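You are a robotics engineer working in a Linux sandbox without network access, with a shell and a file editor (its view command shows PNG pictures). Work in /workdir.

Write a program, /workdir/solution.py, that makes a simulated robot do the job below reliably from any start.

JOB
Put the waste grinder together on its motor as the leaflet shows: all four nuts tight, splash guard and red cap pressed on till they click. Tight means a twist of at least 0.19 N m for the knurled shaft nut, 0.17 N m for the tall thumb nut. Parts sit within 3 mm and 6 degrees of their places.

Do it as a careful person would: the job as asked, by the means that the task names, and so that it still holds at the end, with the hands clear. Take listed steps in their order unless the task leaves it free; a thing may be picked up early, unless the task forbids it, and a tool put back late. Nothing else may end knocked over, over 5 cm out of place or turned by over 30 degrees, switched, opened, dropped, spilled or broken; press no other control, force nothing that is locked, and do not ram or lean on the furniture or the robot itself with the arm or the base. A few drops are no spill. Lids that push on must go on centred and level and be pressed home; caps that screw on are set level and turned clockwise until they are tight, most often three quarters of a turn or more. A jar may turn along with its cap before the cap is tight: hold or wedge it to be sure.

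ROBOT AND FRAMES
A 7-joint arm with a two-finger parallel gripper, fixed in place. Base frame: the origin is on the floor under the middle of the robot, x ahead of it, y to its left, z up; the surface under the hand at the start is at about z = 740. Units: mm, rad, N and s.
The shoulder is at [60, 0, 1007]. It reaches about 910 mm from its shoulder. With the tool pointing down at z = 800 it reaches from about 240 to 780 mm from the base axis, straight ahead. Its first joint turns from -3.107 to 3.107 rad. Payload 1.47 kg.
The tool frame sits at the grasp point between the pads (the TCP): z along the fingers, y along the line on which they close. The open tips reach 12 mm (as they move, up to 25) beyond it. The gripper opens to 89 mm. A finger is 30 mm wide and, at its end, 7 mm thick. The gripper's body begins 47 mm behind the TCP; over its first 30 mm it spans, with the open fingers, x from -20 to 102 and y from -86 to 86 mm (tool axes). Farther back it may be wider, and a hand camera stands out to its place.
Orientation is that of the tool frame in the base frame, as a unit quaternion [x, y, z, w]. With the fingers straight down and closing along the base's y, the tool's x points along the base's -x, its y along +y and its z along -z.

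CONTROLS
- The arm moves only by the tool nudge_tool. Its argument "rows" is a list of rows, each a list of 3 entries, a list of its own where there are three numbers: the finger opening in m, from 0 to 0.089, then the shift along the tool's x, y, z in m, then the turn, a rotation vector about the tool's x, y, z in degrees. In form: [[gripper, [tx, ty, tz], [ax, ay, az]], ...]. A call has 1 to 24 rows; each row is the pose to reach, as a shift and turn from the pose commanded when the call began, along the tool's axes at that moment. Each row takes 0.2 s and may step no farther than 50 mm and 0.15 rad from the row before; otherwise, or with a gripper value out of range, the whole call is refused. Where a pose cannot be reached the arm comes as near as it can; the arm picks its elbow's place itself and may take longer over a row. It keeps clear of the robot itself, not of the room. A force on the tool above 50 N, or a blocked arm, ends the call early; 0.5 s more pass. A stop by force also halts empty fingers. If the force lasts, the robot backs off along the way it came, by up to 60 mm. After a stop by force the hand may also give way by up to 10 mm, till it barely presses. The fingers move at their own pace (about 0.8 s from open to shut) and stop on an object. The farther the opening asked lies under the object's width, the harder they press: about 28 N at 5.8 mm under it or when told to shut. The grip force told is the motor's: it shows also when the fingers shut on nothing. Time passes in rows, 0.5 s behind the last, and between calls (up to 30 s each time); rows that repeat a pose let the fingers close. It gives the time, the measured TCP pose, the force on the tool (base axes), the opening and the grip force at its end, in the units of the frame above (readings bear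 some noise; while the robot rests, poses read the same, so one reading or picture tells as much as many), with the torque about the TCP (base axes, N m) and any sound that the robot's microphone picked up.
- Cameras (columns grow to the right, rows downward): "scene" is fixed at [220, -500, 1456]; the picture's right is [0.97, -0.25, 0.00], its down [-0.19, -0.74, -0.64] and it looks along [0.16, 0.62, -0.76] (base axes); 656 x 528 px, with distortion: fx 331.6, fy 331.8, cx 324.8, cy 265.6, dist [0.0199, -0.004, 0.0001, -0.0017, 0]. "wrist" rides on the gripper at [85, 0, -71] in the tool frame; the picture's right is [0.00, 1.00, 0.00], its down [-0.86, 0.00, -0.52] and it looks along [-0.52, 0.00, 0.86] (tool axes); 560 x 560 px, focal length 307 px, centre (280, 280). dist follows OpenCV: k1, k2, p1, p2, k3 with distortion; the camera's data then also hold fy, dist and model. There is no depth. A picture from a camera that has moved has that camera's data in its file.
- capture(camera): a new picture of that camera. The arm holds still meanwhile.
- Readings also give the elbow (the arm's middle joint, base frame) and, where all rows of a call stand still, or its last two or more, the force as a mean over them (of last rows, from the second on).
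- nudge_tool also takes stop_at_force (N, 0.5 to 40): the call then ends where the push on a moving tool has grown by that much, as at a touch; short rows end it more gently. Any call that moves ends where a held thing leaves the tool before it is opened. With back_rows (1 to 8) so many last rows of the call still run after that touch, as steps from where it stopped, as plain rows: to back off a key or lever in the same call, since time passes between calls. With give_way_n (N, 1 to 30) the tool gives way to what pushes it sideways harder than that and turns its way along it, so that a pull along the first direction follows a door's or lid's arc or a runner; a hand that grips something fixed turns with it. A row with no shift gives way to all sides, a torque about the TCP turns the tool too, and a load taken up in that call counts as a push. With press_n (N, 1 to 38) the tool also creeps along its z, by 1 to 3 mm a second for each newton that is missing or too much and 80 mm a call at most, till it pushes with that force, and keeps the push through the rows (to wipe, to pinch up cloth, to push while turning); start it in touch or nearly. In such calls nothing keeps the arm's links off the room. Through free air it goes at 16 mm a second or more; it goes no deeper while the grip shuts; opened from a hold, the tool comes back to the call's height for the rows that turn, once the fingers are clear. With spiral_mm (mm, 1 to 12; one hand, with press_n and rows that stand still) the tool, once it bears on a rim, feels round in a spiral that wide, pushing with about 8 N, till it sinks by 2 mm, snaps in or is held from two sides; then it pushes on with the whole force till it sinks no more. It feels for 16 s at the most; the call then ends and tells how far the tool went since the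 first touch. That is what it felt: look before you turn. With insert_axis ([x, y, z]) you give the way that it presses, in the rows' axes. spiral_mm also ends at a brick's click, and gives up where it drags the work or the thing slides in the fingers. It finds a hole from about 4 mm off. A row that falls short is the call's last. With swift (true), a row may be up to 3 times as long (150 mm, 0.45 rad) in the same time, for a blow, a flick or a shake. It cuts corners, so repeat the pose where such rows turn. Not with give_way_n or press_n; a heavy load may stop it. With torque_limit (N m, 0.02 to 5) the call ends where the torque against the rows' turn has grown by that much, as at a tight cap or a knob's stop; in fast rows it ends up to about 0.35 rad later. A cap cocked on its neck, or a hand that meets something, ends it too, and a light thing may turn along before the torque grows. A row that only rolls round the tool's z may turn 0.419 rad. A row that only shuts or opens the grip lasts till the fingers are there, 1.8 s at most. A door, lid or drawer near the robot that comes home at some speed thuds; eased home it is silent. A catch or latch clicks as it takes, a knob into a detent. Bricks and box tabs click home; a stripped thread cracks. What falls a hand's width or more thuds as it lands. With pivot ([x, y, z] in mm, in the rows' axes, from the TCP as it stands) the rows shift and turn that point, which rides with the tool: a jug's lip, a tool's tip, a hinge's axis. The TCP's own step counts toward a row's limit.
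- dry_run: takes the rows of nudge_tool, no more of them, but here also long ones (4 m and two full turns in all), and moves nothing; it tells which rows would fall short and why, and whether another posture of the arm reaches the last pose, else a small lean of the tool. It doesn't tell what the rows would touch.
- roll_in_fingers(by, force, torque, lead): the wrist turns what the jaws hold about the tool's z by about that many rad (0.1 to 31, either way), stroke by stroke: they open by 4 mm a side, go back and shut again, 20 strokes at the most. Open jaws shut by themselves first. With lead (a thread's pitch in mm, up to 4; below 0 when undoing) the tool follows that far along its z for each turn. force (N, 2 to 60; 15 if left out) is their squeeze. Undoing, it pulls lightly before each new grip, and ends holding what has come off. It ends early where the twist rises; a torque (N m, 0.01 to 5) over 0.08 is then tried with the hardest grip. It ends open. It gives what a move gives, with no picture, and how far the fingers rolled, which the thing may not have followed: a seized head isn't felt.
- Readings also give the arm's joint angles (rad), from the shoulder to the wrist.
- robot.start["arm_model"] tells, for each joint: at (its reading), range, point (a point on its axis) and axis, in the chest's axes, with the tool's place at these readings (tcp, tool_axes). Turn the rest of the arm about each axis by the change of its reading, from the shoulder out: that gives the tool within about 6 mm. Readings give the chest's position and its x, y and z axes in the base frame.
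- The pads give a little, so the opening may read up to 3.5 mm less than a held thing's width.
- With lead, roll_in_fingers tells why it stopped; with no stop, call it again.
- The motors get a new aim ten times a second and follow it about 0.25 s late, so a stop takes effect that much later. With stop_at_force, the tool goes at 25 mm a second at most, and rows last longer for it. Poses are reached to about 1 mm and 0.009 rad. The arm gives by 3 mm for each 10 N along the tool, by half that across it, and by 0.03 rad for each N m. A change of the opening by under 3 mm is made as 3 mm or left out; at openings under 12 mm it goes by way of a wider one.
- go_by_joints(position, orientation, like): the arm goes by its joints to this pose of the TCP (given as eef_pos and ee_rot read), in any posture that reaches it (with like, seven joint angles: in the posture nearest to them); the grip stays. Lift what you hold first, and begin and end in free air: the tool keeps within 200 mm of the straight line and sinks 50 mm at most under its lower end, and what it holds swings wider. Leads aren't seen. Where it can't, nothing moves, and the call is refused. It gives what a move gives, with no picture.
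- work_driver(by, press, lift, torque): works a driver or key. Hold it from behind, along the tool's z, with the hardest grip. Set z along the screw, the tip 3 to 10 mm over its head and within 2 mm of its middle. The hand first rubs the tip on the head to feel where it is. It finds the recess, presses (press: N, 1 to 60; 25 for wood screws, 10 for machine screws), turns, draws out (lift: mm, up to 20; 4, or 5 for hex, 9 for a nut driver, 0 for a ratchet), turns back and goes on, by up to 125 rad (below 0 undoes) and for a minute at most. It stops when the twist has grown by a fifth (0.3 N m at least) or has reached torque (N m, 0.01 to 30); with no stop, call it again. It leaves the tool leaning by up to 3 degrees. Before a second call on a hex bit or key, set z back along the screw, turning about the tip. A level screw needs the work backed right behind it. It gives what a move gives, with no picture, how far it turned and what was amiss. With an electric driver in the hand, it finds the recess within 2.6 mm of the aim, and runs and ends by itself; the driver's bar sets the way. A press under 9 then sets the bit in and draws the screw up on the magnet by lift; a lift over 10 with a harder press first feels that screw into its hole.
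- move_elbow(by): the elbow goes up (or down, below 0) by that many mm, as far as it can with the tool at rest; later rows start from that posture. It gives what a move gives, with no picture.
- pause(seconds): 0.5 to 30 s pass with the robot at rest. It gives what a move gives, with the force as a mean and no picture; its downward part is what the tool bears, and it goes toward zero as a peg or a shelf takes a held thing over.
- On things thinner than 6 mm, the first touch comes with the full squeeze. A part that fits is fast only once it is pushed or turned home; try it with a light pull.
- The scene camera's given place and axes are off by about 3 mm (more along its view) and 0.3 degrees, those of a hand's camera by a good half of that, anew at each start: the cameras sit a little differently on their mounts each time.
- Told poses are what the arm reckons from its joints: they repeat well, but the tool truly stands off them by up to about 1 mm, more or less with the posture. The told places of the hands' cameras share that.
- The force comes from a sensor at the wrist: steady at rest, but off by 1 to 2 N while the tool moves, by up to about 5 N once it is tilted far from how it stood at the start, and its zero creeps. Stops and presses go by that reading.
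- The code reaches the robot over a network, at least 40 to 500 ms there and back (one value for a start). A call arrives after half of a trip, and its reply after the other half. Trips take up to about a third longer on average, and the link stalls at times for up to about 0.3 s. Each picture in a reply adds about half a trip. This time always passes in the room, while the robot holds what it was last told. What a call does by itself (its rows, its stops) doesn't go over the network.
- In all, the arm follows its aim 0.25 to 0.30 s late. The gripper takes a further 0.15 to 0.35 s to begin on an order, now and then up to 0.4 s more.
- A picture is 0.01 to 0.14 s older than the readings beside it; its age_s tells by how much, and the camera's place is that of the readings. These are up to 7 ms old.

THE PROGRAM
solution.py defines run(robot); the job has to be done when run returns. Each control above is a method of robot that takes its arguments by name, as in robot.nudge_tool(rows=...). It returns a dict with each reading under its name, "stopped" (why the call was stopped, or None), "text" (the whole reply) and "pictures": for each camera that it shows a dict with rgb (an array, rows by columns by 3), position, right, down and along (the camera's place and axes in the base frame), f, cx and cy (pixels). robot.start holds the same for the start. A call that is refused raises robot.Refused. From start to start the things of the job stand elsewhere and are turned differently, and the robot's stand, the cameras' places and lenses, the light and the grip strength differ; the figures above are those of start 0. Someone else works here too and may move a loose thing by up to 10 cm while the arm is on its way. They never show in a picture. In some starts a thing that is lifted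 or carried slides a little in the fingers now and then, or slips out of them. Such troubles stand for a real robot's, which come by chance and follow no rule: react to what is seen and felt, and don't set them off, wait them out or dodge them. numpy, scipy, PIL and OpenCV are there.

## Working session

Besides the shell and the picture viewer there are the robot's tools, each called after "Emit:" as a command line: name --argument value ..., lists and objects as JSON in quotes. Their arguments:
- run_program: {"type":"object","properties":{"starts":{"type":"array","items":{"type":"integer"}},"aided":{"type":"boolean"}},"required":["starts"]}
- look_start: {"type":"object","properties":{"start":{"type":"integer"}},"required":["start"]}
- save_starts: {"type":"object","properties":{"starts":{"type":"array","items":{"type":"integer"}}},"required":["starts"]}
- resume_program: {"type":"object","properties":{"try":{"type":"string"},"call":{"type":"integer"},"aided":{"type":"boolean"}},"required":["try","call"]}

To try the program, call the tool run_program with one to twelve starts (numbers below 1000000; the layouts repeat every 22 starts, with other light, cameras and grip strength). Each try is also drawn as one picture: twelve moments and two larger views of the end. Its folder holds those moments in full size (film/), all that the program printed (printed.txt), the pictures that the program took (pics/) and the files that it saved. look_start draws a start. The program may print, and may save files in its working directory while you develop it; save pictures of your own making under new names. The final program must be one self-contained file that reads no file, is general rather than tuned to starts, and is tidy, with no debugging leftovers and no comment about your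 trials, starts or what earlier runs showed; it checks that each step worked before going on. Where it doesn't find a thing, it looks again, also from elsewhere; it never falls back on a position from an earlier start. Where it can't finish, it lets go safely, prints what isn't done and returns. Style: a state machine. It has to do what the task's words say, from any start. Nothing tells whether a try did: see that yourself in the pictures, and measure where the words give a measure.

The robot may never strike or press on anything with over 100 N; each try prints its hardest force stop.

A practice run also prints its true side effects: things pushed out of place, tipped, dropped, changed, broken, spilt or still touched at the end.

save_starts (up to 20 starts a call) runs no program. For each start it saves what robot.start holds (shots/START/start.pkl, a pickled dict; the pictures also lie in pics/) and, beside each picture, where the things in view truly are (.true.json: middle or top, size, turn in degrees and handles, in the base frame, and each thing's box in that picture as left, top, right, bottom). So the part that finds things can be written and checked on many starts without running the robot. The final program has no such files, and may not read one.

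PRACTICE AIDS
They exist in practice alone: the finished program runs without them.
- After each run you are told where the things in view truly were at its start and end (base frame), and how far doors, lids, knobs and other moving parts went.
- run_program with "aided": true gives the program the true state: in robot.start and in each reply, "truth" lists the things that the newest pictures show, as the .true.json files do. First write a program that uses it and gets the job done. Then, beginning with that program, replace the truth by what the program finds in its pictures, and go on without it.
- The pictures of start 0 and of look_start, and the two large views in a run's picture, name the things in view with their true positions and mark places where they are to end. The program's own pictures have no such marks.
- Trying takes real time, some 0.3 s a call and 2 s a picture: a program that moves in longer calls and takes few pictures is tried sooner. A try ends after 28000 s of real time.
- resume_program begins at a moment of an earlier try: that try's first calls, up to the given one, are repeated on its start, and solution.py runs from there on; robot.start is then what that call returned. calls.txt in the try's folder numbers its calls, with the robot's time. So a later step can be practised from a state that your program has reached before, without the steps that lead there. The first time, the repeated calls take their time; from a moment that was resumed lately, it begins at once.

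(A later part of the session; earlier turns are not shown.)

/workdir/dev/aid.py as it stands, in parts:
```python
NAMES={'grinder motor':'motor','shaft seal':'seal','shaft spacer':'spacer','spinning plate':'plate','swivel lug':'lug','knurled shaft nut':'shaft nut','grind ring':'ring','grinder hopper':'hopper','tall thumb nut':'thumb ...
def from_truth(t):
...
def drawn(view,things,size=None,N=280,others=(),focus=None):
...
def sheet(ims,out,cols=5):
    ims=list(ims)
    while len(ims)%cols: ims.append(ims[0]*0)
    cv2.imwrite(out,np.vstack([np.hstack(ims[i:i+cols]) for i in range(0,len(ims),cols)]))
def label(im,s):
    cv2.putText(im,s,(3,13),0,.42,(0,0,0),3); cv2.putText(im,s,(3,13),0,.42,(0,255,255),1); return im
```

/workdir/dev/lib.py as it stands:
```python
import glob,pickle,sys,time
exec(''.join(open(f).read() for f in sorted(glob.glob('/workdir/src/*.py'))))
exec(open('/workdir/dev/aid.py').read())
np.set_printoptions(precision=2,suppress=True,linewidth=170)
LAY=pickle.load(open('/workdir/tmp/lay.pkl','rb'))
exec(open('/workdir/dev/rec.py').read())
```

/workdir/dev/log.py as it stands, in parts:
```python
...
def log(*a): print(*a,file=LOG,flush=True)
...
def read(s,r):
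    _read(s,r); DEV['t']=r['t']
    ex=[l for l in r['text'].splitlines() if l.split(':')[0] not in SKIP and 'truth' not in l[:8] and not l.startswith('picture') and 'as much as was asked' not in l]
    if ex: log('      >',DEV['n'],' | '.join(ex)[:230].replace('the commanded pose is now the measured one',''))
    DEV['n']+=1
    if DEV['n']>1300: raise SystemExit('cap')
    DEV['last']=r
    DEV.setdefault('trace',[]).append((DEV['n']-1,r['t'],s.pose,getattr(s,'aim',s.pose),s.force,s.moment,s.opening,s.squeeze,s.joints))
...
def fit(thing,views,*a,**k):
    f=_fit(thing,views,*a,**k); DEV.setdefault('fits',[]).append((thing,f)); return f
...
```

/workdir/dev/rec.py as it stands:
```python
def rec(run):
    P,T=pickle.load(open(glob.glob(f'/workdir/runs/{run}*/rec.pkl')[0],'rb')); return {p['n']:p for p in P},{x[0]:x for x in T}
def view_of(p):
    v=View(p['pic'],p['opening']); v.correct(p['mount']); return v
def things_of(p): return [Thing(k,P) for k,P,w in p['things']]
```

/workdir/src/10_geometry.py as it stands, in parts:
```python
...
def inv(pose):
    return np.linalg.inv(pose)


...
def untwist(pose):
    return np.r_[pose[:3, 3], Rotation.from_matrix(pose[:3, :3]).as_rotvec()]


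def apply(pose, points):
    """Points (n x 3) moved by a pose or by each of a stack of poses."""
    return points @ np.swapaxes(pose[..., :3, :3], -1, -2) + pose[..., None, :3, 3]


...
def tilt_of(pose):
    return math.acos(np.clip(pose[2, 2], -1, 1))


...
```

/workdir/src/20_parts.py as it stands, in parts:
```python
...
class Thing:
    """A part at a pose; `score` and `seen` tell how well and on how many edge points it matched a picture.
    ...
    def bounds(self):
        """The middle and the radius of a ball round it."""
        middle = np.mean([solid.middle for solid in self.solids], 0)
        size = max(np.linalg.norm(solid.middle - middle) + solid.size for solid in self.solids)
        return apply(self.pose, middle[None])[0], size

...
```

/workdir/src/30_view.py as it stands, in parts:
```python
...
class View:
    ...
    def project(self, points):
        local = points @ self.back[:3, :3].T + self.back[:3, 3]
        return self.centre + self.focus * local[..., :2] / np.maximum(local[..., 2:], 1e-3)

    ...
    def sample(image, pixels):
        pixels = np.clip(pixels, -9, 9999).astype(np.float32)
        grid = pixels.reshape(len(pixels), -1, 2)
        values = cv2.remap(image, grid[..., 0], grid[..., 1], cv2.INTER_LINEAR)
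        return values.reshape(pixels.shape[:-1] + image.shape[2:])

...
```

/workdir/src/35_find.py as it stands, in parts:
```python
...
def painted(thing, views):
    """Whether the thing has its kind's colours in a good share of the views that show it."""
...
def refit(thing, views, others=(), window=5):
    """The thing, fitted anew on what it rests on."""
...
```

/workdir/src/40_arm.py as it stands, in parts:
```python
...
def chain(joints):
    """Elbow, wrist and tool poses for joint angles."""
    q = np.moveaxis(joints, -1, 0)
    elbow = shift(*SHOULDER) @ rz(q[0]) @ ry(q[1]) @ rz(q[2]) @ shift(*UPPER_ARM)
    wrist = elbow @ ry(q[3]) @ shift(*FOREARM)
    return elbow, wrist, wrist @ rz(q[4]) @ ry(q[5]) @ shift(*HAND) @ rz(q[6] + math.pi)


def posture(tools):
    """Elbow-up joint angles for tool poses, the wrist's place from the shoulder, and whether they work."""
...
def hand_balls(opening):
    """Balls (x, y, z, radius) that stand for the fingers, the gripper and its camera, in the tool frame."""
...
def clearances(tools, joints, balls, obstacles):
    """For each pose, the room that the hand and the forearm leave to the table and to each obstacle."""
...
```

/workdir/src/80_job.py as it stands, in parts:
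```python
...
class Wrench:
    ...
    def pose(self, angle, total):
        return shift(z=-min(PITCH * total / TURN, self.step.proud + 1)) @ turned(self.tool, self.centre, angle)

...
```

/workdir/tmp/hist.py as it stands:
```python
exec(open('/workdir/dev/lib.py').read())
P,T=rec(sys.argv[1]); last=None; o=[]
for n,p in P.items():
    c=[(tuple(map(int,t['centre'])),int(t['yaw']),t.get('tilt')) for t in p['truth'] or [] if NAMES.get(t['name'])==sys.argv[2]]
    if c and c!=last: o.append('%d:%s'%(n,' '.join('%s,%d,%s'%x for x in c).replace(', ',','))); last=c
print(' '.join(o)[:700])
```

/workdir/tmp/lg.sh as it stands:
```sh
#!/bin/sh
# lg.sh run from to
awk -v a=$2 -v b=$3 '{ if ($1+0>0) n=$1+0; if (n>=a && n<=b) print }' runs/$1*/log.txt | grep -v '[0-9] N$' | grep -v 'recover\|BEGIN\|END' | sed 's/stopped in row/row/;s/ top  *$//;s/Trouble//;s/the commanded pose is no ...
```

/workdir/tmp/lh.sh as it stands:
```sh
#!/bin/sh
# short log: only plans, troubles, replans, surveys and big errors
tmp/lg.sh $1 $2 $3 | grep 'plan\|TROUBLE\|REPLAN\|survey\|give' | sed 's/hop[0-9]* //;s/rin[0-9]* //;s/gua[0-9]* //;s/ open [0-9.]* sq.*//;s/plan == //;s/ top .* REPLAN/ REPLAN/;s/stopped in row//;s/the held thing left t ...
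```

View /workdir/tmp/a.png

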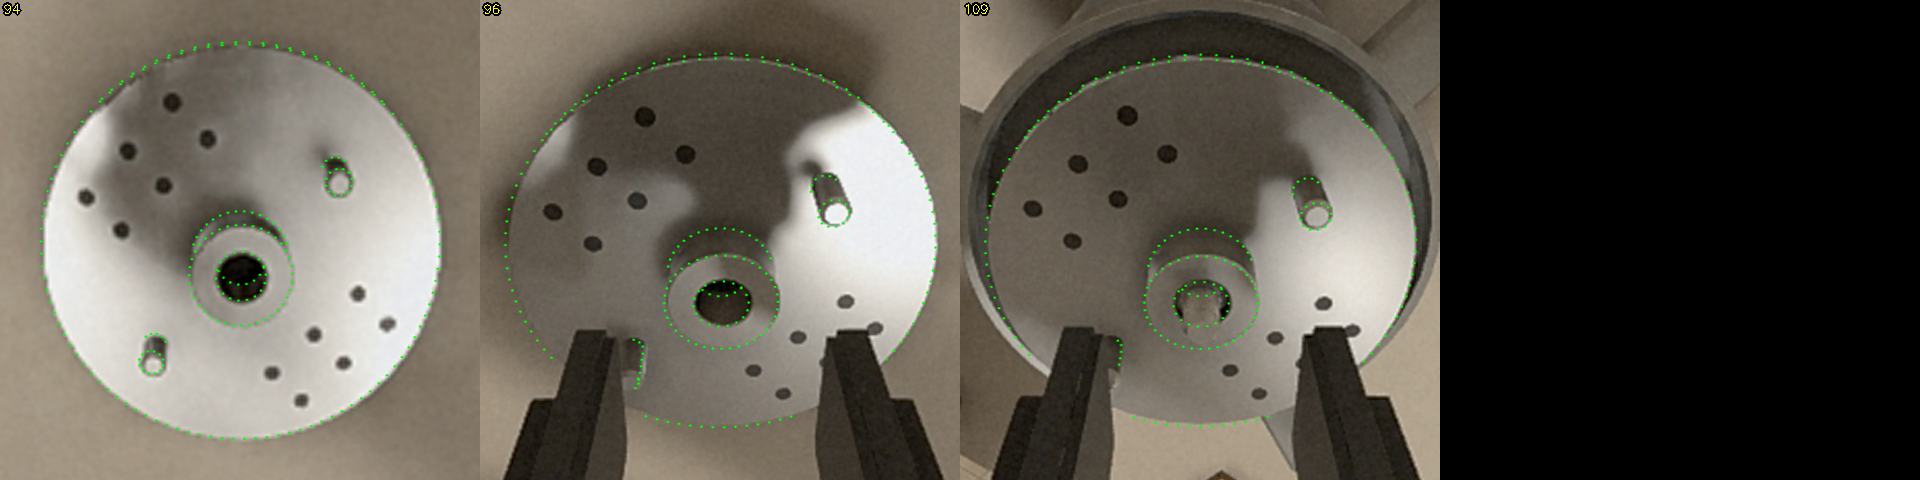

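```bash
cd /workdir && python3 - <<'E'
exec(open('/workdir/dev/lib.py').read())
P,T=rec('027_start45')
for n in (94,96):
    p=P[n]; v=view_of(p)
    t=[from_truth(t) for t in p['truth'] if t['name']=='spinning plate'][0]
    t=fit(t,[v],window=3)
    g=np.arange(-52,52,.2); X,Y=np.meshgrid(g,g); pts=np.stack([X,Y,4+0*X],-1)
    im=v.sample(v.rgb.astype(np.float32).mean(2),v.project(apply(t.pose,pts.reshape(-1,3)).reshape(pts.shape)))
    bg=cv2.medianBlur(im.astype(np.uint8),61); m=((im<bg*.68)&(np.hypot(X,Y)<49)&(np.hypot(X,Y)>18)).astype(np.uint8)
    k,l,s,c=cv2.connectedComponentsWithStats(m)
    for i in range(1,k):
        if 100<s[i,4]<700:
            x,y=g[0]+.2*c[i]; print(n,'r %.1f a %.1f rad %.1f'%(math.hypot(x,y),math.degrees(math.atan2(y,x)),.2*math.sqrt(s[i,4]/math.pi)))
E
```

```text
94 r 43.2 a -111.8 rad 2.3
94 r 40.1 a -90.0 rad 2.1
94 r 43.1 a -68.4 rad 2.2
94 r 32.4 a -119.7 rad 2.1
94 r 28.2 a -90.3 rad 2.1
94 r 32.4 a -60.6 rad 2.2
94 r 32.0 a 120.2 rad 2.1
94 r 27.8 a 90.0 rad 2.1
94 r 32.0 a 60.3 rad 2.2
94 r 42.8 a 112.1 rad 2.1
94 r 39.7 a 90.3 rad 2.1
94 r 42.7 a 68.3 rad 2.1
96 r 42.8 a -111.3 rad 2.3
96 r 39.7 a -89.4 rad 2.3
96 r 42.7 a -67.5 rad 2.3
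96 r 32.1 a -119.2 rad 2.3
96 r 27.7 a -89.4 rad 2.2
96 r 32.0 a -59.4 rad 2.2
96 r 39.4 a -16.2 rad 2.5
96 r 37.2 a -7.4 rad 1.9
96 r 31.5 a -0.4 rad 2.2
96 r 46.6 a 2.0 rad 1.3
96 r 32.3 a 120.6 rad 2.2
96 r 28.1 a 91.0 rad 2.2
96 r 32.3 a 61.3 rad 2.2
96 r 43.1 a 69.2 rad 2.2
```

```bash
cd /workdir && cat tmp/u7.py; python3 tmp/u7.py 'runs/02[67]_*' | cut -c1-220; for s in 57 60 64; do echo == $s; tmp/lh.sh 027_start$s 0 1300 | head -50; done
```

```text
exec(open('/workdir/dev/lib.py').read())
import re,os
for d in sorted(glob.glob(sys.argv[1])):
    if not os.path.exists(d+'/rec.pkl'): continue
    P,T=pickle.load(open(d+'/rec.pkl','rb')); T={x[0]:x for x in T}
    L=open(d+'/log.txt').read().splitlines()
    ev=[int(l.split()[1]) for l in L if 'left the tool' in l and l.strip().startswith('>')]
    G=[p for p in P if p['state']=='grip']
    print(d[-7:],'grips',len(G))
    for n in ev:
        g=[p for p in G if p['n']<n][-1]; x=T[n]
        if g['target'][0] in('guard','cap') and x[2][2,3]>900 and n-g['n']>8: continue
        nx=[p for p in P if p['n']>n and p['state']=='survey'][:9]
        seen={}
        for p in nx:
            for t in p['truth'] or []:
                if NAMES.get(t['name'])==g['target'][0]: seen[tuple(t['centre'])]=t.get('tilt')
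        print('   ',n,g['target'][0],'from',g['target'][1][:2,3].round(),'stop at',(x[2]-g['tool'])[:3,3].round(),'lean %d'%math.degrees(math.acos(-g['tool'][2,2])),'now',[(list(map(int,k)),v) for k,v in seen.items()])
start44 grips 18
    227 ring from [ 673. -250.] stop at [-0. -0. 84.] lean 0 now [([671, -252, 760], 0)]
    258 ring from [ 672. -252.] stop at [-1.  0. 89.] lean 0 now [([672, -255, 760], 0)]
start46 grips 17
start47 grips 2
start48 grips 5
start45 grips 21
start49 grips 18
start51 grips 16
start57 grips 23
    247 hopper from [283. 581.] stop at [ -0.  -0. 159.] lean 0 now [([308, 624, 781], 0)]
    638 cap from [526. 115.] stop at [ -0.  -0. 164.] lean 0 now [([747, 108, 749], 0)]
start59 grips 17
    176 lug from [ 339. -338.] stop at [-19. -39. 181.] lean 6 now [([303, -386, 746], 0), ([322, -367, 746], 0)]
    209 lug from [ 327. -364.] stop at [ -1.   1. 125.] lean 30 now [([303, -386, 746], 0), ([356, -395, 746], 0)]
    336 shaft nut from [ 237. -475.] stop at [ -1.   0. 178.] lean 0 now [([262, -476, 748], 0)]
    384 shaft nut from [ 236. -476.] stop at [  1.  -1. 133.] lean 0 now [([237, -477, 748], 0)]
start60 grips 13
    396 thumb nut from [259. 409.] stop at [ -0.   0. 208.] lean 0 now [([150, 104, 56], 83), ([477, 548, 888], 0), ([417, 342, 750], 82)]
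start62 grips 16
start64 grips 8
    137 lug from [169. 439.] stop at [ -0.  -0. 178.] lean 0 now [([394, 445, 870], 0), ([130, 474, 745], 180)]
    187 lug from [128. 477.] stop at [  0.   1. 137.] lean 0 now [([394, 445, 870], 0), ([-705, -284, 5], 180)]
start65 grips 22
    145 lug from [436. 111.] stop at [ -0.  -0. 138.] lean 4 now [([545, 187, 870], 0), ([429, 160, 746], 0)]
start70 grips 19
== 57
 15 survey pla68 hol59 thu66 thu61 thu61 sea76 cap63 sha71 spa73 lug66 lug62 lack [] (43s)
 33 seal -> motor cost 6.0 lean 0 j7 2.0 
 52 spacer -> motor cost 6.0 lean -8 j7 -0.9 
 71 plate -> motor cost 4.8 lean 0 j7 0.4 
 90 lug -> plate cost 9.3 lean 0 j7 -2.8 
 109 lug -> plate cost 11.0 lean -8 j7 1.6 
 128 shaft nut -> motor cost 4.8 lean 0 j7 -0.1 
 218 ring -> motor cost 5.7 lean 0 j7 0.1 
 237 hopper -> motor cost 2.3 lean 0 j7 0.1 
 247 carry TROUBLE ('stopped while lifting: row 7: slip ')
 248 survey hol59 thu66 thu61 thu61 cap63 lack [] (5s)
 266 hopper -> motor cost 2.3 lean 0 j7 0.0 
 284 thumb nut -> holder cost 8.5 lean 0 j7 -2.8 
 305 thumb nut -> motor cost 2.4 lean 0 j7 -0.0 
 388 thumb nut -> holder cost 11.2 lean 0 j7 0.7 
 407 thumb nut -> motor cost 3.2 lean 0 j7 -0.0 
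 493 cap -> table cost -7.4 lean 0 j7 -0.3 (9s)
 512 cap -> table cost -7.4 lean 0 j7 -0.1 (8s)
 531 cap -> table cost -7.4 lean 0 j7 -0.0 (9s)
 550 cap -> table cost -7.4 lean 0 j7 -0.1 (8s)
 569 cap -> table cost -7.4 lean 0 j7 -0.0 (8s)
 588 cap -> table cost -7.4 lean 0 j7 -0.1 (7s)
 607 cap -> table cost -7.4 lean 0 j7 -0.1 (9s)
 626 cap -> table cost -7.4 lean 0 j7 -0.0 (8s)
 636 carry TROUBLE ('the cap met something on its way down')
 640 survey hol59 thu61 lack ['cap'] (6s)
 677 guard -> table cost -6.3 lean 0 j7 -0.0 (11s)
 695 survey hol59 thu61 lack ['cap'] (7s)
 733 guard -> table cost -6.3 lean 0 j7 0.0 (15s)
 751 give_up 
== 60
 15 survey pla70 hol70 thu68 thu68 thu62 sea82 cap73 sha78 spa80 lug72 lug60 lack [] (44s)
 33 seal -> motor cost 7.0 lean -8 j7 2.3 
 51 spacer -> motor cost 5.8 lean -8 j7 0.4 
 70 plate -> motor cost 4.8 lean 0 j7 0.2 
 70 approach 0.78/240 off 1.9 ERR[-0.5 0.7 0.3] yaw0.7 REPLAN 
 74 plate -> motor cost 4.8 lean 0 j7 0.2 
 74 approach 0.06/205 off 1.6 ERR[-75.6 -58.5 0.3] yaw-0.1 REPLAN 
 79 survey hol70 thu68 thu68 cap73 sha78 lug72 lug60 thu61 pla65 lack [] (5s)
 98 plate -> motor cost 4.8 lean 0 j7 0.2 
 98 approach 0.63/207 off 9.2 ERR[0.7 0.8 0.2] yaw-82.3 top REPLAN 
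 103 plate -> motor cost 4.8 lean 0 j7 0.1 
 122 lug -> plate cost 8.6 lean 0 j7 1.0 
 141 lug -> plate cost 10.3 lean 0 j7 -0.6 
 160 shaft nut -> motor cost 5.7 lean 0 j7 -1.1 
 246 ring -> motor cost 5.8 lean 0 j7 -0.8 
 265 hopper -> motor cost 4.8 lean 15 j7 0.1 
 284 thumb nut -> holder cost 7.7 lean -30 j7 0.3 (4s)
 303 thumb nut -> motor cost 2.8 lean 0 j7 -0.1 
 386 thumb nut -> holder cost 8.8 lean 0 j7 2.8 
 396 carry TROUBLE ('stopped while lifting: row 10: slip ')
 398 survey hol70 thu68 cap73 lack ['thumb nut'] (9s)
 435 thumb nut -> holder cost 11.8 lean 0 j7 -0.5 
 454 survey hol70 cap73 thu44 lack ['thumb nut'] (9s)
 491 thumb nut -> motor cost 3.2 lean 0 j7 0.1 
 573 survey hol70 cap73 lack ['thumb nut'] (8s)
 610 plan TROUBLE ('no thumb nut is to be seen')
 610 survey hol70 cap73 lack ['thumb nut'] (8s)
 646 plan TROUBLE ('no thumb nut is to be seen')
 646 survey hol70 cap73 lack ['thumb nut'] (9s)
 682 plan TROUBLE ('no thumb nut is to be seen')
 682 survey hol70 cap73 lack ['thumb nut'] (11s)
 718 plan TROUBLE ('no thumb nut is to be seen')
 718 survey hol70 cap73 lack ['thumb nut'] (11s)
 754 plan TROUBLE ('no thumb nut is to be seen')
 754 survey hol70 cap73 lack ['thumb nut'] (10s)
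 790 plan TROUBLE ('no thumb nut is to be seen')
 790 give_up 
== 64
 15 survey pla60 hol59 thu63 thu63 thu58 sea79 cap66 sha70 spa75 lug67 lug63 lack [] (43s)
 33 seal -> motor cost 5.3 lean 0 j7 -0.1 
 51 spacer -> motor cost 5.7 lean -8 j7 0.1 
 70 plate -> motor cost 4.8 lean 0 j7 -0.2 
 89 lug -> plate cost 10.3 lean -8 j7 -2.6 
 108 lug -> table cost 4.8 lean -6 j7 -3.0 e 
 127 lug -> plate cost 8.5 lean 0 j7 -1.0 
 137 carry TROUBLE ('stopped while lifting: row 8: slip ')
 139 survey hol59 thu63 thu63 thu58 cap66 sha70 lug63 lack [] (6s)
 157 guard -> table cost -5.4 lean 0 j7 0.1 (13s)
 176 lug -> plate cost 9.0 lean 0 j7 2.4 
 187 carry TROUBLE ('stopped while lifting: row 7: slip ')
 189 survey hol59 thu63 thu63 thu58 cap66 sha70 lack ['lug'] (13s)
 227 plan TROUBLE ('no lug is to be seen')
 227 survey hol59 thu63 thu63 thu58 cap66 sha70 lack ['lug'] (11s)
 263 plan TROUBLE ('no lug is to be seen')
 263 survey hol59 thu63 thu63 thu58 cap66 sha70 lack ['lug'] (13s)
 299 plan TROUBLE ('no lug is to be seen')
 299 survey hol59 thu63 thu63 thu58 cap66 sha70 lack ['lug'] (12s)
 335 give_up 
```

```bash
cd /workdir && python3 - <<'E'
import re,glob
for f in sorted(glob.glob('runs/02[67]_*/log.txt')):
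    kind=None;g=None
    for l in open(f):
        m=re.search(r'plan +== (.*) -> (\w+) cost \S+ lean (\S+)',l)
        if m: kind=m.groups()
        if ' grip ' in l:
            m=re.search(r'ERR\[(.*?)\]( tilt\d+)?',l); g=m and m.group(0)
        if ' align ' in l:
            a=l.split('|')[0]; m=re.search(r'ERR\[(.*?)\]( tilt\d+)?',a)
            if m:
                e=list(map(float,m.group(1).split()))
                if max(map(abs,e))>1.6 or (m.group(2) and 2<int(m.group(2)[5:])<70):
                    print(f[14:16],l.split()[0],*kind,'| grip',g,'|',re.sub(r' +',' ',a[14:]))
E
```

```text
44 46 seal motor 0 | grip ERR[0.8 1.3 -0.5] | hand 0.67 5.2 [-3.6 0.4 3. 0.3 1.7 -0.1] ERR[2.1 0.8 -0.4] 
44 143 shaft nut motor 0 | grip ERR[1.0 -0.7 -0.0] | hand 0.78 1.5 [-1.5 0.4 -0.1 0.4 -0.5 -0. ] ERR[-0.1 2.1 -2.0] 
47 46 seal motor 0 | grip ERR[1.4 0.9 -0.5] tilt1 | hand 0.47 5.4 [-3.9 0. 3.1 -0. -2.4 -0. ] ERR[2.2 0.4 -0.6] tilt1 
47 65 spacer motor -8 | grip ERR[1.5 1.0 0.0] | hand 0.79 0.8 [ 0.2 -0.3 0.6 0.2 0.2 -0. ] ERR[1.9 0.0 0.2] 
48 45 thumb nut table 18 | grip ERR[0.6 1.4 -4.5] tilt110 | hand 0.82 1.1 [-0.1 -0.1 1.1 0. -0.2 -0.1] ERR[-2.0 -1.0 -3.0] tilt83 

45 290 ring motor 23 | grip ERR[-1.6 -3.4 -0.0] | hand 0.62 2.0 [-0. 0.5 0.7 -0.5 1.1 -0.1] ERR[1.4 -2.8 -0.2] 
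45 339 ring motor 23 | grip ERR[-1.6 -2.7 0.0] | hand 0.32 2.7 [-0.7 0. 0.8 -1.3 0.8 -0.2] ERR[1.4 -0.9 5.3] tilt7 
45 388 ring motor 22 | grip ERR[-3.5 0.3 -0.0] | hand 0.35 1.7 [-1.1 0.2 -0.2 1. 0. 0.1] ERR[-1.5 1.2 4.9] tilt6 
45 437 ring motor 23 | grip ERR[-3.7 0.6 -0.0] tilt1 | hand 0.45 1.9 [-0.2 0.2 -0.5 -1.3 -0.2 -0.2] ERR[-2.0 0.6 0.3] tilt2 
45 765 thumb nut holder -15 | grip ERR[0.6 1.4 1.0] tilt82 | hand 0.79 1.7 [-1.4 0. 0.3 0.2 0.5 0.2] ERR[0.6 -0.1 -2.2] tilt7 
49 356 ring motor 38 | grip ERR[-0.1 1.7 0.0] | hand 0.70 5.7 [-2.3 -0.7 2.6 1.6 -1.3 0.6] ERR[-0.3 0.3 2.0] tilt3 
51 84 plate motor 0 | grip ERR[1.5 0.4 0.2] | hand 0.72 1.4 [-1.3 0.3 0.3 0. -0. -0. ] ERR[0.6 2.0 -0.1] yaw-0.0 
51 434 thumb nut motor 0 | grip ERR[1.4 0.9 0.2] | hand 0.64 0.3 [ 0.1 0.3 -0. -0.2 0.3 -0. ] ERR[-0.9 1.8 0.8] 
59 102 thumb nut table 9 | grip ERR[0.7 1.2 -2.8] tilt96 | hand 0.83 0.6 [ 0.2 -0. -0.6 0. 0.4 -0.1] ERR[0.8 2.8 -2.5] tilt83 

65 103 lug plate 0 | grip ERR[0.4 0.7 -0.5] | hand 0.88 1.7 [-0.1 -0.7 0.1 -0.2 4. -0. ] ERR[-0.3 -0.2 -0.4] tilt4 yaw1.0 
65 472 thumb nut holder 0 | grip ERR[0.0 -1.0 -0.2] tilt82 | hand 0.81 1.8 [-1.7 -0.2 0.3 0.1 0.3 0.3] ERR[-0.8 -0.5 -0.5] tilt5 
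65 645 thumb nut table -19 | grip ERR[-0.2 0.3 0.6] tilt82 | hand 0.56 2.6 [-1.2 0.2 2.2 0. 0.1 0.1] ERR[-0.5 0.6 1.9] tilt79 

70 51 thumb nut table 19 | grip ERR[0.1 0.3 -3.6] tilt110 | hand 0.78 0.5 [-0.1 0.1 -0.2 0. -0.2 0.1] ERR[-3.2 -1.0 -3.8] tilt83 
```

```bash
cd /workdir && tmp/lg.sh 027_start65 455 560; cat tmp/t21.py; python3 tmp/t21.py 027_start65 466 490 2>&1 | cut -c1-150; python3 tmp/hist.py 027_start65 motor;  python3 tmp/hist.py 027_start65 holder
```

```text
 457 check 0.53/64 [0.6 -0.5 0 ] ERR[0.2 0.1 -1.2] 
 458 plan == thumb nut -> holder cost 11.7 lean 0 j7 -2.1 
 458 approach 0.63/154 off 8.4 ERR[-0.1 -1.0 -0.2] tilt82 top thu39 thu26 
 464 grip open 25.2 sq 28.3 27 ERR[0.0 -1.0 -0.2] tilt82 
 472 align hand 0.81 1.8 [-1.7 -0.2 0.3 0.1 0.3 0.3] ERR[-0.8 -0.5 -0.5] tilt5 | base 0.74/39 [0.2 -1.3 -0.1] ERR[1.2 0.4 0.0] yaw-0.7 
 > 474 the forearm leant on something, up to 58 N | hardest press of base, trunk or arm so far: 57 N | stops so far: 1 | row 1: the arm was blocked (forearm on something outside); 
 > 475 the forearm leant on something, up to 58 N | hardest press of base, trunk or arm so far: 57 N | stops so far: 2 | row 1: the arm was blocked (forearm on something outside); 
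 > 476 the forearm leant on something, up to 35 N | hardest press of base, trunk or arm so far: 57 N | stops so far: 2
 > 477 the tool went since the first touch: [5.1, 2.7, -7.9] | the forearm leant on something, up to 85 N | hardest press of base, trunk or arm so far: 84 N | stops so far: 3 | row
 > 478 the forearm leant on something, up to 21 N | hardest press of base, trunk or arm so far: 84 N | stops so far: 3
 > 479 the forearm leant on something, up to 42 N | hardest press of base, trunk or arm so far: 84 N | stops so far: 3
 474 seat TROUBLE ('the thumb nut does not go onto its seat') open 24.8 sq 27.9 F [-0.6 -1.4 -1.7]
 > 480 the forearm leant on something, up to 42 N | hardest press of base, trunk or arm so far: 84 N | stops so far: 3
 > 481 hardest press of base, trunk or arm so far: 84 N | stops so far: 3
 > 482 hardest press of base, trunk or arm so far: 84 N | stops so far: 3
 > 483 hardest press of base, trunk or arm so far: 84 N | stops so far: 3
 > 484 hardest press of base, trunk or arm so far: 84 N | stops so far: 3
 > 485 hardest press of base, trunk or arm so far: 84 N | stops so far: 3
 > 486 hardest press of base, trunk or arm so far: 84 N | stops so far: 3
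 > 487 hardest press of base, trunk or arm so far: 84 N | stops so far: 3
 > 488 hardest press of base, trunk or arm so far: 84 N | stops so far: 3
 > 489 hardest press of base, trunk or arm so far: 84 N | stops so far: 3
 > 491 hardest press of base, trunk or arm so far: 84 N | stops so far: 3
 > 493 hardest press of base, trunk or arm so far: 84 N | stops so far: 3
 > 495 hardest press of base, trunk or arm so far: 84 N | stops so far: 3
 > 497 hardest press of base, trunk or arm so far: 84 N | stops so far: 3
 > 499 hardest press of base, trunk or arm so far: 84 N | stops so far: 3
 > 501 hardest press of base, trunk or arm so far: 84 N | stops so far: 3
 > 503 hardest press of base, trunk or arm so far: 84 N | stops so far: 3
 > 505 hardest press of base, trunk or arm so far: 84 N | stops so far: 3
 488 survey gua68 hol70 cap71 thu69 thu66L lack [] 
 507 plan == thumb nut -> table cost -6.5 lean -10 j7 0.9 
 > 507 hardest press of base, trunk or arm so far: 84 N | stops so far: 3
 > 508 hardest press of base, trunk or arm so far: 84 N | stops so far: 3
 > 510 hardest press of base, trunk or arm so far: 84 N | stops so far: 3
 507 approach 0.57/211 off 3.9 ERR[1.5 -1.2 2.5] tilt82 top thu37 
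 > 512 hardest press of base, trunk or arm so far: 84 N | stops so far: 3
 > 513 hardest press of base, trunk or arm so far: 84 N | stops so far: 3
 > 514 hardest press of base, trunk or arm so far: 84 N | stops so far: 3
 512 grip open 24.8 sq 27.6 61 ERR[0.1 -0.2 0.6] tilt82 
 > 516 hardest press of base, trunk or arm so far: 84 N | stops so far: 3
 > 517 hardest press of base, trunk or arm so far: 84 N | stops so far: 3
 > 518 hardest press of base, trunk or arm so far: 84 N | stops so far: 3
 > 520 hardest press of base, trunk or arm so far: 84 N | stops so far: 3
 519 align hand 0.78 0.4 [0.1 0.4 -0.2 0.1 0 0.2] ERR[-0.3 0.2 0.1] tilt82 
 > 521 hardest press of base, trunk or arm so far: 84 N | stops so far: 3
 521 seat n1 over -0.2 dxy [0.2 0 ] F [-0.3 -0.9 0.8] 
 > 522 hardest press of base, trunk or arm so far: 84 N | stops so far: 3
 > 523 hardest press of base, trunk or arm so far: 84 N | stops so far: 3
 524 check 0.53/101 [0 0.3 0 ] ERR[0.0 0.3 0.6] tilt82 
 525 plan == thumb nut -> holder cost 8.5 lean -8 j7 2.7 
 > 525 hardest press of base, trunk or arm so far: 84 N | stops so far: 3
 > 526 hardest press of base, trunk or arm so far: 84 N | stops so far: 3
 > 527 hardest press of base, trunk or arm so far: 84 N | stops so far: 3
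 > 529 hardest press of base, trunk or arm so far: 84 N | stops so far: 3
 525 approach 0.56/153 off 8.0 ERR[0.9 -0.4 0.8] tilt82
 > 531 hardest press of base, trunk or arm so far: 84 N | stops so far: 3
 > 532 hardest press of base, trunk or arm so far: 84 N | stops so far: 3
 > 533 hardest press of base, trunk or arm so far: 84 N | stops so far: 3
 531 grip open 24.8 sq 27.7 37 ERR[0.1 1.3 0.6] tilt82 
 > 535 hardest press of base, trunk or arm so far: 84 N | stops so far: 3
 > 536 hardest press of base, trunk or arm so far: 84 N | stops so far: 3
 > 537 hardest press of base, trunk or arm so far: 84 N | stops so far: 3
 > 538 hardest press of base, trunk or arm so far: 84 N | stops so far: 3
 > 539 hardest press of base, trunk or arm so far: 84 N | stops so far: 3
 > 541 hardest press of base, trunk or arm so far: 84 N | stops so far: 3
 540 align hand 0.77 7.2 [-5.2 0.6 2.1 -0.4 -3.1 -0.6] ERR[-0.4 1.1 -0.9] | base 0.64/25 [1.1 1.5 -1.5] ERR[-0.5 1.3 0.0] yaw-1.1 
 > 542 hardest press of base, trunk or arm so far: 84 N | stops so far: 3
 542 seat n1 over -0.6 dxy [-0.1 0.3] F [-2.1 -0.1 -0.9] 
 > 543 hardest press of base, trunk or arm so far: 84 N | stops so far: 3
 > 544 hardest press of base, trunk or arm so far: 84 N | stops so far: 3
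 545 check 0.61/61 [-1.5 0 0. ] ERR[-0.2 1.3 0.3] 
 546 plan == thumb nut -> motor cost 3.1 lean 0 j7 -0.1 
 > 546 hardest press of base, trunk or arm so far: 84 N | stops so far: 3
 > 547 hardest press of base, trunk or arm so far: 84 N | stops so far: 3
 > 548 hardest press of base, trunk or arm so far: 84 N | stops so far: 3
 > 550 hardest press of base, trunk or arm so far: 84 N | stops so far: 3
 546 approach 0.48/62 off 1.1 ERR[-0.1 0.7 0.3]
 > 552 hardest press of base, trunk or arm so far: 84 N | stops so far: 3
 > 553 hardest press of base, trunk or arm so far: 84 N | stops so far: 3
 > 554 hardest press of base, trunk or arm so far: 84 N | stops so far: 3
 552 grip open 24.8 sq 27.8 33 ERR[-0.1 0.0 0.3] 
 > 556 hardest press of base, trunk or arm so far: 84 N | stops so far: 3
 > 557 hardest press of base, trunk or arm so far: 84 N | stops so far: 3
 > 558 hardest press of base, trunk or arm so far: 84 N | stops so far: 3
 > 560 hardest press of base, trunk or arm so far: 84 N | stops so far: 3
 559 align hand 0.75 1.4 [-0.4 -0.1 0.8 0.2 0.7 0 ] ERR[-1.0 0.0 -0.3] | base 0.62/132 [1.6 -4. 5.2] ERR[-0.7 0.4 -0.0] yaw0.2 
 > 561 hardest press of base, trunk or arm so far: 84 N | stops so far: 3
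exec(open('/workdir/dev/lib.py').read())
P,T=rec(sys.argv[1])
for a in sys.argv[2:]:
    lo,hi=map(int,a.split('-'))
    for n in range(lo,hi+1):
        if n in T: x=T[n]; print(n,x[1],x[2][:3,3].round(1),'aim-pose',(x[3]-x[2])[:3,3].round(1),'F',x[4],'M',x[5],x[6],x[7])
    print()
Traceback (most recent call last):
  File "/workdir/tmp/t21.py", line 4, in <module>
    lo,hi=map(int,a.split('-'))
    ^^^^^
ValueError: not enough values to unpack (expected 2, got 1)
11:(557,150,814),-90,0 70:(558,150,814),-90,0 490:(560,147,814),-85,0
11:(378,-75,751),-90,0 373:(378,-74,751),-90,0 387:(377,-74,751),-89,0 490:(376,-74,751),-90,0 545:(377,-75,751),-90,0 559:(376,-74,751),-90,0 669:(377,-75,751),-89,0 683:(376,-74,751),-90,0
```

```bash
cd /workdir && grep -c "leant on\|blocked" runs/02[5-7]_*/log.txt | tr '\n' ' '; echo; grep -h "leant on" runs/02[5-7]_*/log.txt | sed 's/[0-9]\+/N/g' | cut -c1-90 | sort | uniq -c; python3 - <<'E'
exec(open('/workdir/dev/lib.py').read())
P,T=rec('027_start65')
th=things_of(P[472])
for n in range(466,482):
    if n not in T: continue
    x=T[n]; q=x[8]; q0=posture(x[2])[0]
    def room(q):
        r=clearances(x[2],q,hand_balls(25),th); k=np.argsort(r)[:2]; return ' '.join('%s %.0f'%((['table','col']+[t.kind for t in th])[i],r[i]) for i in k)
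    e,w,t=chain(q)
    print(n,x[2][:3,3].round(),'q',q,'plan',q0,'|',room(q),'|',room(q0),'elbow',e[:3,3].round(),'wrist',w[:3,3].round(),'fk err %.0f'%np.linalg.norm(t[:3,3]-x[2][:3,3]))
print([(t.kind,t.pose[:3,3].round()) for t in th if t.kind in('motor','thumb nut')])
E
ls runs/027_start65/film; grep -n "^47[3-9]" runs/027_start65/calls.txt | cut -c1-100
```

```text
runs/025_start0/log.txt:0 runs/026_start44/log.txt:0 runs/026_start46/log.txt:0 runs/026_start47/log.txt:0 runs/026_start48/log.txt:0 runs/027_start45/log.txt:0 runs/027_start49/log.txt:0 runs/027_start51/log.txt:0 runs/027_start55/log.txt:0 runs/027_start57/log.txt:0 runs/027_start59/log.txt:0 runs/027_start60/log.txt:0 runs/027_start62/log.txt:0 runs/027_start64/log.txt:0 runs/027_start65/log.txt:7 runs/027_start69/log.txt:0 runs/027_start70/log.txt:0 
      6       > N the forearm leant on something, up to N N | hardest press of base, trunk or arm 
      1       > N the tool went since the first touch: [N.N, N.N, -N.N] | the forearm leant on som
466 [692. 120. 772.] q [ 0.27  1.   -0.02  1.07 -0.2   1.26 -1.97] plan [ 0.26  1.    0.    1.07 -0.21  1.26 -1.96] | table 1 thumb nut 14 | table 1 thumb nut 14 elbow [ 325.   72. 1122.] wrist [ 652.  157. 1025.] fk err 1
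468 [ 678.  116. 1000.] q [ 0.28  0.9  -0.01  0.59 -0.2   1.83 -2.07] plan [ 0.27  0.9   0.    0.6  -0.21  1.83 -2.07] | holder 40 guard 40 | holder 40 guard 40 elbow [ 313.   71. 1147.] wrist [ 636.  161. 1251.] fk err 1
469 [543. -26. 972.] q [ 0.41  0.83 -0.56  1.01 -0.07  2.1   0.12] plan [ 0.12  0.78  0.    1.   -0.34  2.15  0.32] | holder 40 guard 40 | holder 40 guard 40 elbow [ 297.   74. 1171.] wrist [ 648.   84. 1181.] fk err 1
470 [ 398. -111. 1017.] q [ 0.78  1.13 -1.29  1.48 -0.12  2.22  1.96] plan [-0.03  0.64 -0.    1.41 -0.48  2.45  2.71] | holder 40 guard 40 | holder 40 guard 40 elbow [ 289.  154. 1118.] wrist [ 611.   20. 1079.] fk err 0
471 [ 397. -110.  822.] q [ 0.68  1.39 -1.07  1.45  0.19  2.06  2.19] plan [-0.06  0.97 -0.    1.43 -0.38  2.13  2.88] | hopper -18 motor -6 | table 34 guard 40 elbow [ 317.  148. 1034.] wrist [611.  12. 900.] fk err 1
473 [ 397. -110.  822.] q [ 0.68  1.39 -1.08  1.45  0.19  2.06  2.19] plan [-0.06  0.97 -0.    1.43 -0.38  2.13  2.88] | hopper -17 motor -6 | table 33 guard 40 elbow [ 317.  148. 1034.] wrist [611.  12. 901.] fk err 0
474 [ 401. -110.  815.] q [ 0.67  1.4  -1.07  1.44  0.21  2.05  2.2 ] plan [-0.06  0.98 -0.    1.42 -0.37  2.11  2.88] | hopper -17 motor -6 | table 29 holder 36 elbow [ 318.  146. 1033.] wrist [613.  11. 899.] fk err 0
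475 [ 406. -110.  811.] q [ 0.66  1.4  -1.07  1.41  0.23  2.05  2.22] plan [-0.06  0.98 -0.    1.4  -0.37  2.1   2.9 ] | hopper -15 motor -4 | table 28 holder 32 elbow [ 320.  142. 1032.] wrist [617.  10. 900.] fk err 0
476 [ 406. -111.  812.] q [ 0.65  1.4  -1.07  1.41  0.23  2.05  2.22] plan [-0.06  0.99 -0.    1.4  -0.37  2.11  2.89] | hopper -15 motor -2 | table 28 holder 32 elbow [ 321.  142. 1033.] wrist [618.   9. 901.] fk err 1
477 [ 412. -108.  803.] q [ 0.64  1.4  -1.06  1.39  0.25  2.04  2.25] plan [-0.06  1.   -0.    1.38 -0.36  2.08  2.91] | hopper -15 motor -2 | table 22 holder 26 elbow [ 322.  139. 1032.] wrist [621.  10. 900.] fk err 1
478 [ 412. -108.  804.] q [ 0.64  1.4  -1.06  1.39  0.25  2.05  2.25] plan [-0.06  1.   -0.    1.38 -0.36  2.08  2.91] | hopper -15 motor -2 | table 23 holder 27 elbow [ 322.  139. 1032.] wrist [621.  10. 900.] fk err 1
479 [ 415. -108.  799.] q [ 0.63  1.4  -1.06  1.38  0.26  2.04  2.26] plan [-0.06  1.   -0.    1.37 -0.35  2.07  2.91] | hopper -13 motor -0 | table 20 holder 24 elbow [ 324.  136. 1031.] wrist [624.   8. 899.] fk err 1
480 [ 414. -107. 1017.] q [ 0.72  1.1  -1.25  1.4  -0.09  2.25  2.02] plan [-0.03  0.66 -0.    1.34 -0.46  2.45  2.73] | holder 40 guard 40 | holder 40 guard 40 elbow [ 294.  140. 1126.] wrist [ 623.   21. 1099.] fk err 0
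481 [557. -31. 920.] q [ 0.4   0.96 -0.42  0.98 -0.27  2.07  0.05] plan [ 0.18  0.93  0.    0.96 -0.5   2.14  0.2 ] | holder 40 guard 40 | holder 40 guard 40 elbow [ 316.   83. 1135.] wrist [ 663.  121. 1100.] fk err 0
[('thumb nut', array([379., 180., 747.])), ('motor', array([543., 150., 740.])), ('thumb nut', array([625., 150., 860.]))]
00_0s.png
01_50s.png
02_101s.png
03_166s.png
04_269s.png
05_378s.png
06_585s.png
07_767s.png
08_946s.png
09_1168s.png
10_1366s.png
11_1634s.png
473:473 948.1 s nudge_tool
474:474 949.8 s nudge_tool
475:475 951.5 s nudge_tool
476:476 952.8 s nudge_tool
477:477 958.1 s nudge_tool
478:478 959.2 s nudge_tool
479:479 960.5 s nudge_tool
```

```bash
cd /workdir && sed -n 466,473p runs/027_start65/calls.txt; python3 - <<'E'
exec(open('/workdir/dev/lib.py').read())
import os
for d in sorted(glob.glob('runs/02[67]_*')):
    if not os.path.exists(d+'/rec.pkl'): continue
    P,T=rec(d[5:]); C={int(l.split()[0]):l.split()[3] for l in open(d+'/calls.txt') if l.split()[0].isdigit()}
    o=[];last=0
    for n,x in T.items():
        if n>3 and abs(x[8][2])>.25 and abs(x[8][2])>last+.12:
            o.append('%d%s:%.1f(j7 %.1f/%.1f,l%d)'%(n,C.get(n,'?')[0],x[8][2],x[8][6],posture(x[2])[0][6],math.degrees(math.acos(-x[2][2,2]))))
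        if n>3 and (abs(x[8][2])<last or abs(x[8][2])>last+.12): last=abs(x[8][2])
    print(d[-2:],len(o),' '.join(o)[:420])
E
```

```text
466 923.8 s nudge_tool
467 924.1 s capture
468 927.3 s nudge_tool
469 932.5 s nudge_tool
470 937.4 s nudge_tool
471 946.1 s nudge_tool
472 946.9 s capture
473 948.1 s nudge_tool
44 1 73g:-0.3(j7 -0.5/-0.5,l0)
46 44 259n:0.3(j7 -2.8/-2.8,l0) 287n:0.3(j7 -2.8/-2.9,l0) 291n:0.3(j7 -2.8/-2.9,l0) 295n:0.3(j7 -2.8/-2.9,l0) 315n:0.3(j7 -2.8/-2.8,l0) 408n:0.3(j7 -1.2/-1.3,l0) 412n:0.3(j7 -1.2/-1.3,l0) 416n:0.3(j7 -1.2/-1.3,l0) 420n:0.3(j7 -1.2/-1.3,l0) 424n:0.3(j7 -1.2/-1.3,l0) 428n:0.3(j7 -1.2/-1.3,l0) 432n:0.3(j7 -1.2/-1.3,l0) 436n:0.3(j7 -1.2/-1.3,l0) 440n:0.3(j7 -1.2/-1.3,l0) 444n:0.3(j7 -1.2/-1.3,l0) 448n:0.3(j7 -1.2/-1.3,l0) 452n
47 0 
48 0 
45 59 208n:0.3(j7 -2.7/-2.8,l0) 212n:0.3(j7 -2.7/-2.8,l0) 216n:0.3(j7 -2.7/-2.8,l0) 220n:0.3(j7 -2.7/-2.8,l0) 224n:0.3(j7 -2.7/-2.8,l0) 228n:0.3(j7 -2.7/-2.8,l0) 232n:0.3(j7 -2.7/-2.8,l0) 236n:0.3(j7 -2.7/-2.8,l0) 240n:0.3(j7 -2.7/-2.8,l0) 244n:0.3(j7 -2.7/-2.8,l0) 248n:0.3(j7 -2.7/-2.8,l0) 252n:0.3(j7 -2.7/-2.8,l0) 256n:0.3(j7 -2.7/-2.8,l0) 260n:0.3(j7 -2.7/-2.8,l0) 264n:0.4(j7 -2.6/-2.8,l0) 505n:0.3(j7 -1.0/-1.1,l16) 509
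49 44 253n:0.3(j7 0.4/0.3,l16) 257n:0.3(j7 0.4/0.3,l16) 265n:0.3(j7 0.4/0.3,l16) 269n:0.3(j7 0.4/0.3,l16) 427n:0.3(j7 -1.0/-1.1,l15) 431n:0.4(j7 -1.0/-1.1,l16) 435n:0.4(j7 -1.0/-1.1,l15) 439n:0.4(j7 -1.0/-1.1,l15) 443n:0.4(j7 -1.0/-1.1,l15) 447n:0.4(j7 -1.0/-1.1,l15) 451n:0.4(j7 -1.0/-1.1,l15) 455n:0.4(j7 -1.0/-1.1,l15) 459n:0.4(j7 -1.0/-1.1,l16) 463n:0.4(j7 -1.0/-1.1,l15) 467n:0.4(j7 -1.0/-1.1,l15) 471n:0.4(j7 -1.0/-1.1,lTraceback (most recent call last):
  File "<stdin>", line 9, in <module>
ValueError: math domain error
```

```bash
cd /workdir && cat > tmp/v1.py <<'E'
exec(open('/workdir/dev/lib.py').read())
import os
for d in sorted(glob.glob(sys.argv[1])):
    if not os.path.exists(d+'/rec.pkl'): continue
    P,T=rec(d[5:]); g=None; N=0
    def rel(p,kind,guess):
        c=[x for x in p['truth'] or [] if NAMES.get(x['name'])==kind]
        if not c: return None
        x=min(c,key=lambda x:np.linalg.norm(guess-x['centre']))
        if np.linalg.norm(guess-x['centre'])>45: return None
        return apply(inv(p['tool']),np.array([x['centre']],float))[0],x.get('tilt',0),x['yaw']
    for n,p in P.items():
        if p['state']=='grip': g=p
        if p['state']=='align' and g:
            k=p['held'][0]; H=p['held'][1]; c=Thing(k,H).bounds[0][None]
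            a=rel(g,k,apply(g['tool'],c)[0]); b=rel(p,k,apply(p['tool'],c)[0]); N+=1
            if a and b:
                tl=math.degrees(tilt_of(p['tool']@H)-tilt_of(g['tool']@H))
                dt=b[1]-a[1]-tl
                if np.linalg.norm(b[0]-a[0])>1.3 or abs(dt)>2.5: print(d[-2:],n,k,p['target'][3],'slide',(b[0]-a[0]).round(1),'dtilt %.0f'%dt,'lean %d'%math.degrees(math.acos(min(1,-p['tool'][2,2]))))
    print(d[-2:],N,end='; ')
E
python3 tmp/v1.py 'runs/02[5-7]_*'; python3 - <<'E'
exec(open('/workdir/dev/lib.py').read())
P,T=rec('027_start65'); print([x for x in P[472]['truth'] if 'thumb' in x['name']][:1])
E
```

```text
t0 979 lug plate slide [-1.6 -0.3  0.7] dtilt -0 lean 0
t0 999 shaft nut motor slide [0.6 1.2 0.4] dtilt -0 lean 0
t0 1115 ring motor slide [-0.2  1.7  0.4] dtilt 1 lean 0
t0 1153 thumb nut holder slide [ 1.3 -0.1  0.3] dtilt 1 lean 58
t0 1418 thumb nut holder slide [-0.8  1.  -0.9] dtilt 12 lean 81
t0 1740 cap hopper slide [-0.9  0.9  0.8] dtilt -0 lean 0
t0 22; 44 143 shaft nut motor slide [-0.9 -0.1 -2. ] dtilt -0 lean 0
44 291 ring motor slide [-0.7 -1.4  0.6] dtilt 1 lean 0
44 16; 46 215 lug plate slide [ 1.5 -0.8  0.5] dtilt -0 lean 0
46 490 thumb nut holder slide [ 1.1  1.  -0. ] dtilt 1 lean 44
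46 510 thumb nut hopper slide [1.3 0.8 0.6] dtilt 1 lean 0
46 614 thumb nut hopper slide [ 0.9  0.6 -0.9] dtilt -0 lean 0
46 17; 47 2; 48 5; 45 339 ring motor slide [-6.5 -0.5  3. ] dtilt 7 lean 23
45 388 ring motor slide [-6.6  0.9  2.5] dtilt 6 lean 23
45 437 ring motor slide [-1.6 -0.6 -0.3] dtilt 1 lean 22
45 765 thumb nut holder slide [ 0.5 -0.1 -0.8] dtilt 14 lean 65
45 21; 49 209 lug plate slide [-0.8  0.7  1.2] dtilt -0 lean 16
49 356 ring motor slide [-0.7 -1.1  2.1] dtilt 3 lean 37
49 394 thumb nut holder slide [-1.  -1.8 -1.1] dtilt 1 lean 59
49 524 thumb nut holder slide [1.  0.4 0.9] dtilt 1 lean 82
49 773 guard hopper slide [ 0.2 -1.7  0.5] dtilt -0 lean 0
49 18; 51 146 lug plate slide [0.8 1.2 0.9] dtilt -0 lean 8
51 16; 57 21; 59 102 thumb nut table slide [1.4 0.1 0. ] dtilt 1 lean 14
59 242 lug table slide [-0.6 -0.5  1.2] dtilt 1 lean 6
59 13; 60 297 thumb nut holder slide [-0.6 -0.6 -1.2] dtilt -0 lean 52
60 12; 62 16; 64 6; 65 46 seal motor slide [ 0.4  1.5 -0.5] dtilt -0 lean 0
65 103 lug plate slide [ 0.5 -0.2  0.1] dtilt 4 lean 0
65 197 lug plate slide [-1.2 -0.6  0.8] dtilt -0 lean 0
65 305 ring motor slide [-1.   0.1  0.9] dtilt 1 lean 0
65 472 thumb nut holder slide [-0.4 -0.3 -0.5] dtilt 11 lean 82
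65 540 thumb nut holder slide [ 0.2  1.1 -1.9] dtilt -0 lean 73
65 645 thumb nut table slide [0.4 0.4 1.2] dtilt -3 lean 20
65 664 thumb nut holder slide [ 1.3 -0.6  0.4] dtilt 1 lean 59
65 21; 70 51 thumb nut table slide [ 1.3  0.4 -1. ] dtilt -1 lean 16
70 109 plate motor slide [ 0.1  1.2 -1.1] dtilt -0 lean 0
70 172 lug plate slide [-0.6 -1.   0.7] dtilt 1 lean 38
70 333 ring motor slide [ 0.5 -0.3  1.5] dtilt 1 lean 0
70 352 hopper motor slide [-0.9 -1.1  0.3] dtilt -0 lean 0
70 553 thumb nut motor slide [-0.9  1.3 -0.6] dtilt -0 lean 0
70 649 thumb nut holder slide [ 1.4 -0.4 -0.2] dtilt -0 lean 74
70 19; [{'name': 'tall thumb nut', 'centre': [378.0, -115.0, 800.0], 'size': [25.0, 25.0, 54.0], 'yaw': 44.0, 'tilt': 5, 'foot_top_z': [772.0, 829.0]}]
```

```bash
cd /workdir && python3 - <<'E'
exec(open('/workdir/dev/lib.py').read())
P,T=rec('027_start57')
S=[p for n,p in P.items() if 640<n<680 and p['state']=='survey']
th=things_of(S[0]); B=[t for t in th if t.kind=='motor'][0].pose
ims=[]
for p in S:
    c=[from_truth(t) for t in p['truth'] if t['name']=='inlet cap']
    if c:
        v=view_of(p); f=refit(c[0],[v],th,3)
        print(p['n'],untwist(inv(B)@c[0].pose)[:3].round(),'%.2f %d'%(f.score,f.seen),painted(c[0],[v]))
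        ims.append(label(drawn(v,c,size=70,N=300),str(p['n'])))
sheet(ims[:6],'tmp/a.png',6)
print([(t.kind,untwist(inv(B)@t.pose)[[0,1,5]].round(1)) for t in th])
E
```

```text
642 [  61. -451.   -0.] 0.71 22 True
644 [  61. -451.   -0.] 0.78 22 True
646 [  61. -451.   -0.] 0.76 21 True
648 [  61. -451.   -0.] 0.86 18 True
650 [  61. -451.   -0.] 0.82 9 False
652 [  61. -451.   -0.] 0.00 0 False
654 [  61. -451.   -0.] 0.00 0 False
656 [  61. -451.   -0.] 0.00 0 False
658 [  61. -451.   -0.] 0.00 0 False
660 [  61. -451.   -0.] 0.68 21 True
662 [  61. -451.   -0.] 0.78 20 True
664 [  61. -451.   -0.] 0.78 20 True
666 [  61. -451.   -0.] 0.80 17 True
668 [  61. -451.   -0.] 0.00 0 False
670 [  61. -451.   -0.] 0.00 0 False
672 [  61. -451.   -0.] 0.00 0 False
674 [  61. -451.   -0.] 0.00 0 False
676 [  61. -451.   -0.] 0.00 0 False
[('guard', array([-138. ,  174.7,   -0.8])), ('holder', array([-178.6, -229.5,    1.8])), ('thumb nut', array([-128.5, -183.8,   -2.1])), ('motor', array([ 0., -0., -0.])), ('seal', array([ 0. , -0. ,  1.3])), ('spacer', array([-0. ,  0. , -1.8])), ('plate', array([0.4, 0.2, 1.5])), ('lug', array([ 1.4, 32.8,  1.5])), ('lug', array([ -1.6, -32.8,  -1.6])), ('shaft nut', array([ 0. , -0. ,  1.3])), ('ring', array([ 0. , -0. ,  0.8])), ('hopper', array([ 0.,  0., -0.])), ('thumb nut', array([82. , -0. , -2.4])), ('thumb nut', array([-28. ,  77.1,   2.4])), ('room', array([ 0., -0., -0.])), ('leaflet', array([197.8, 101.2,  -0.1])), ('easel', array([197.8, 101.2,  -0.1]))]
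```

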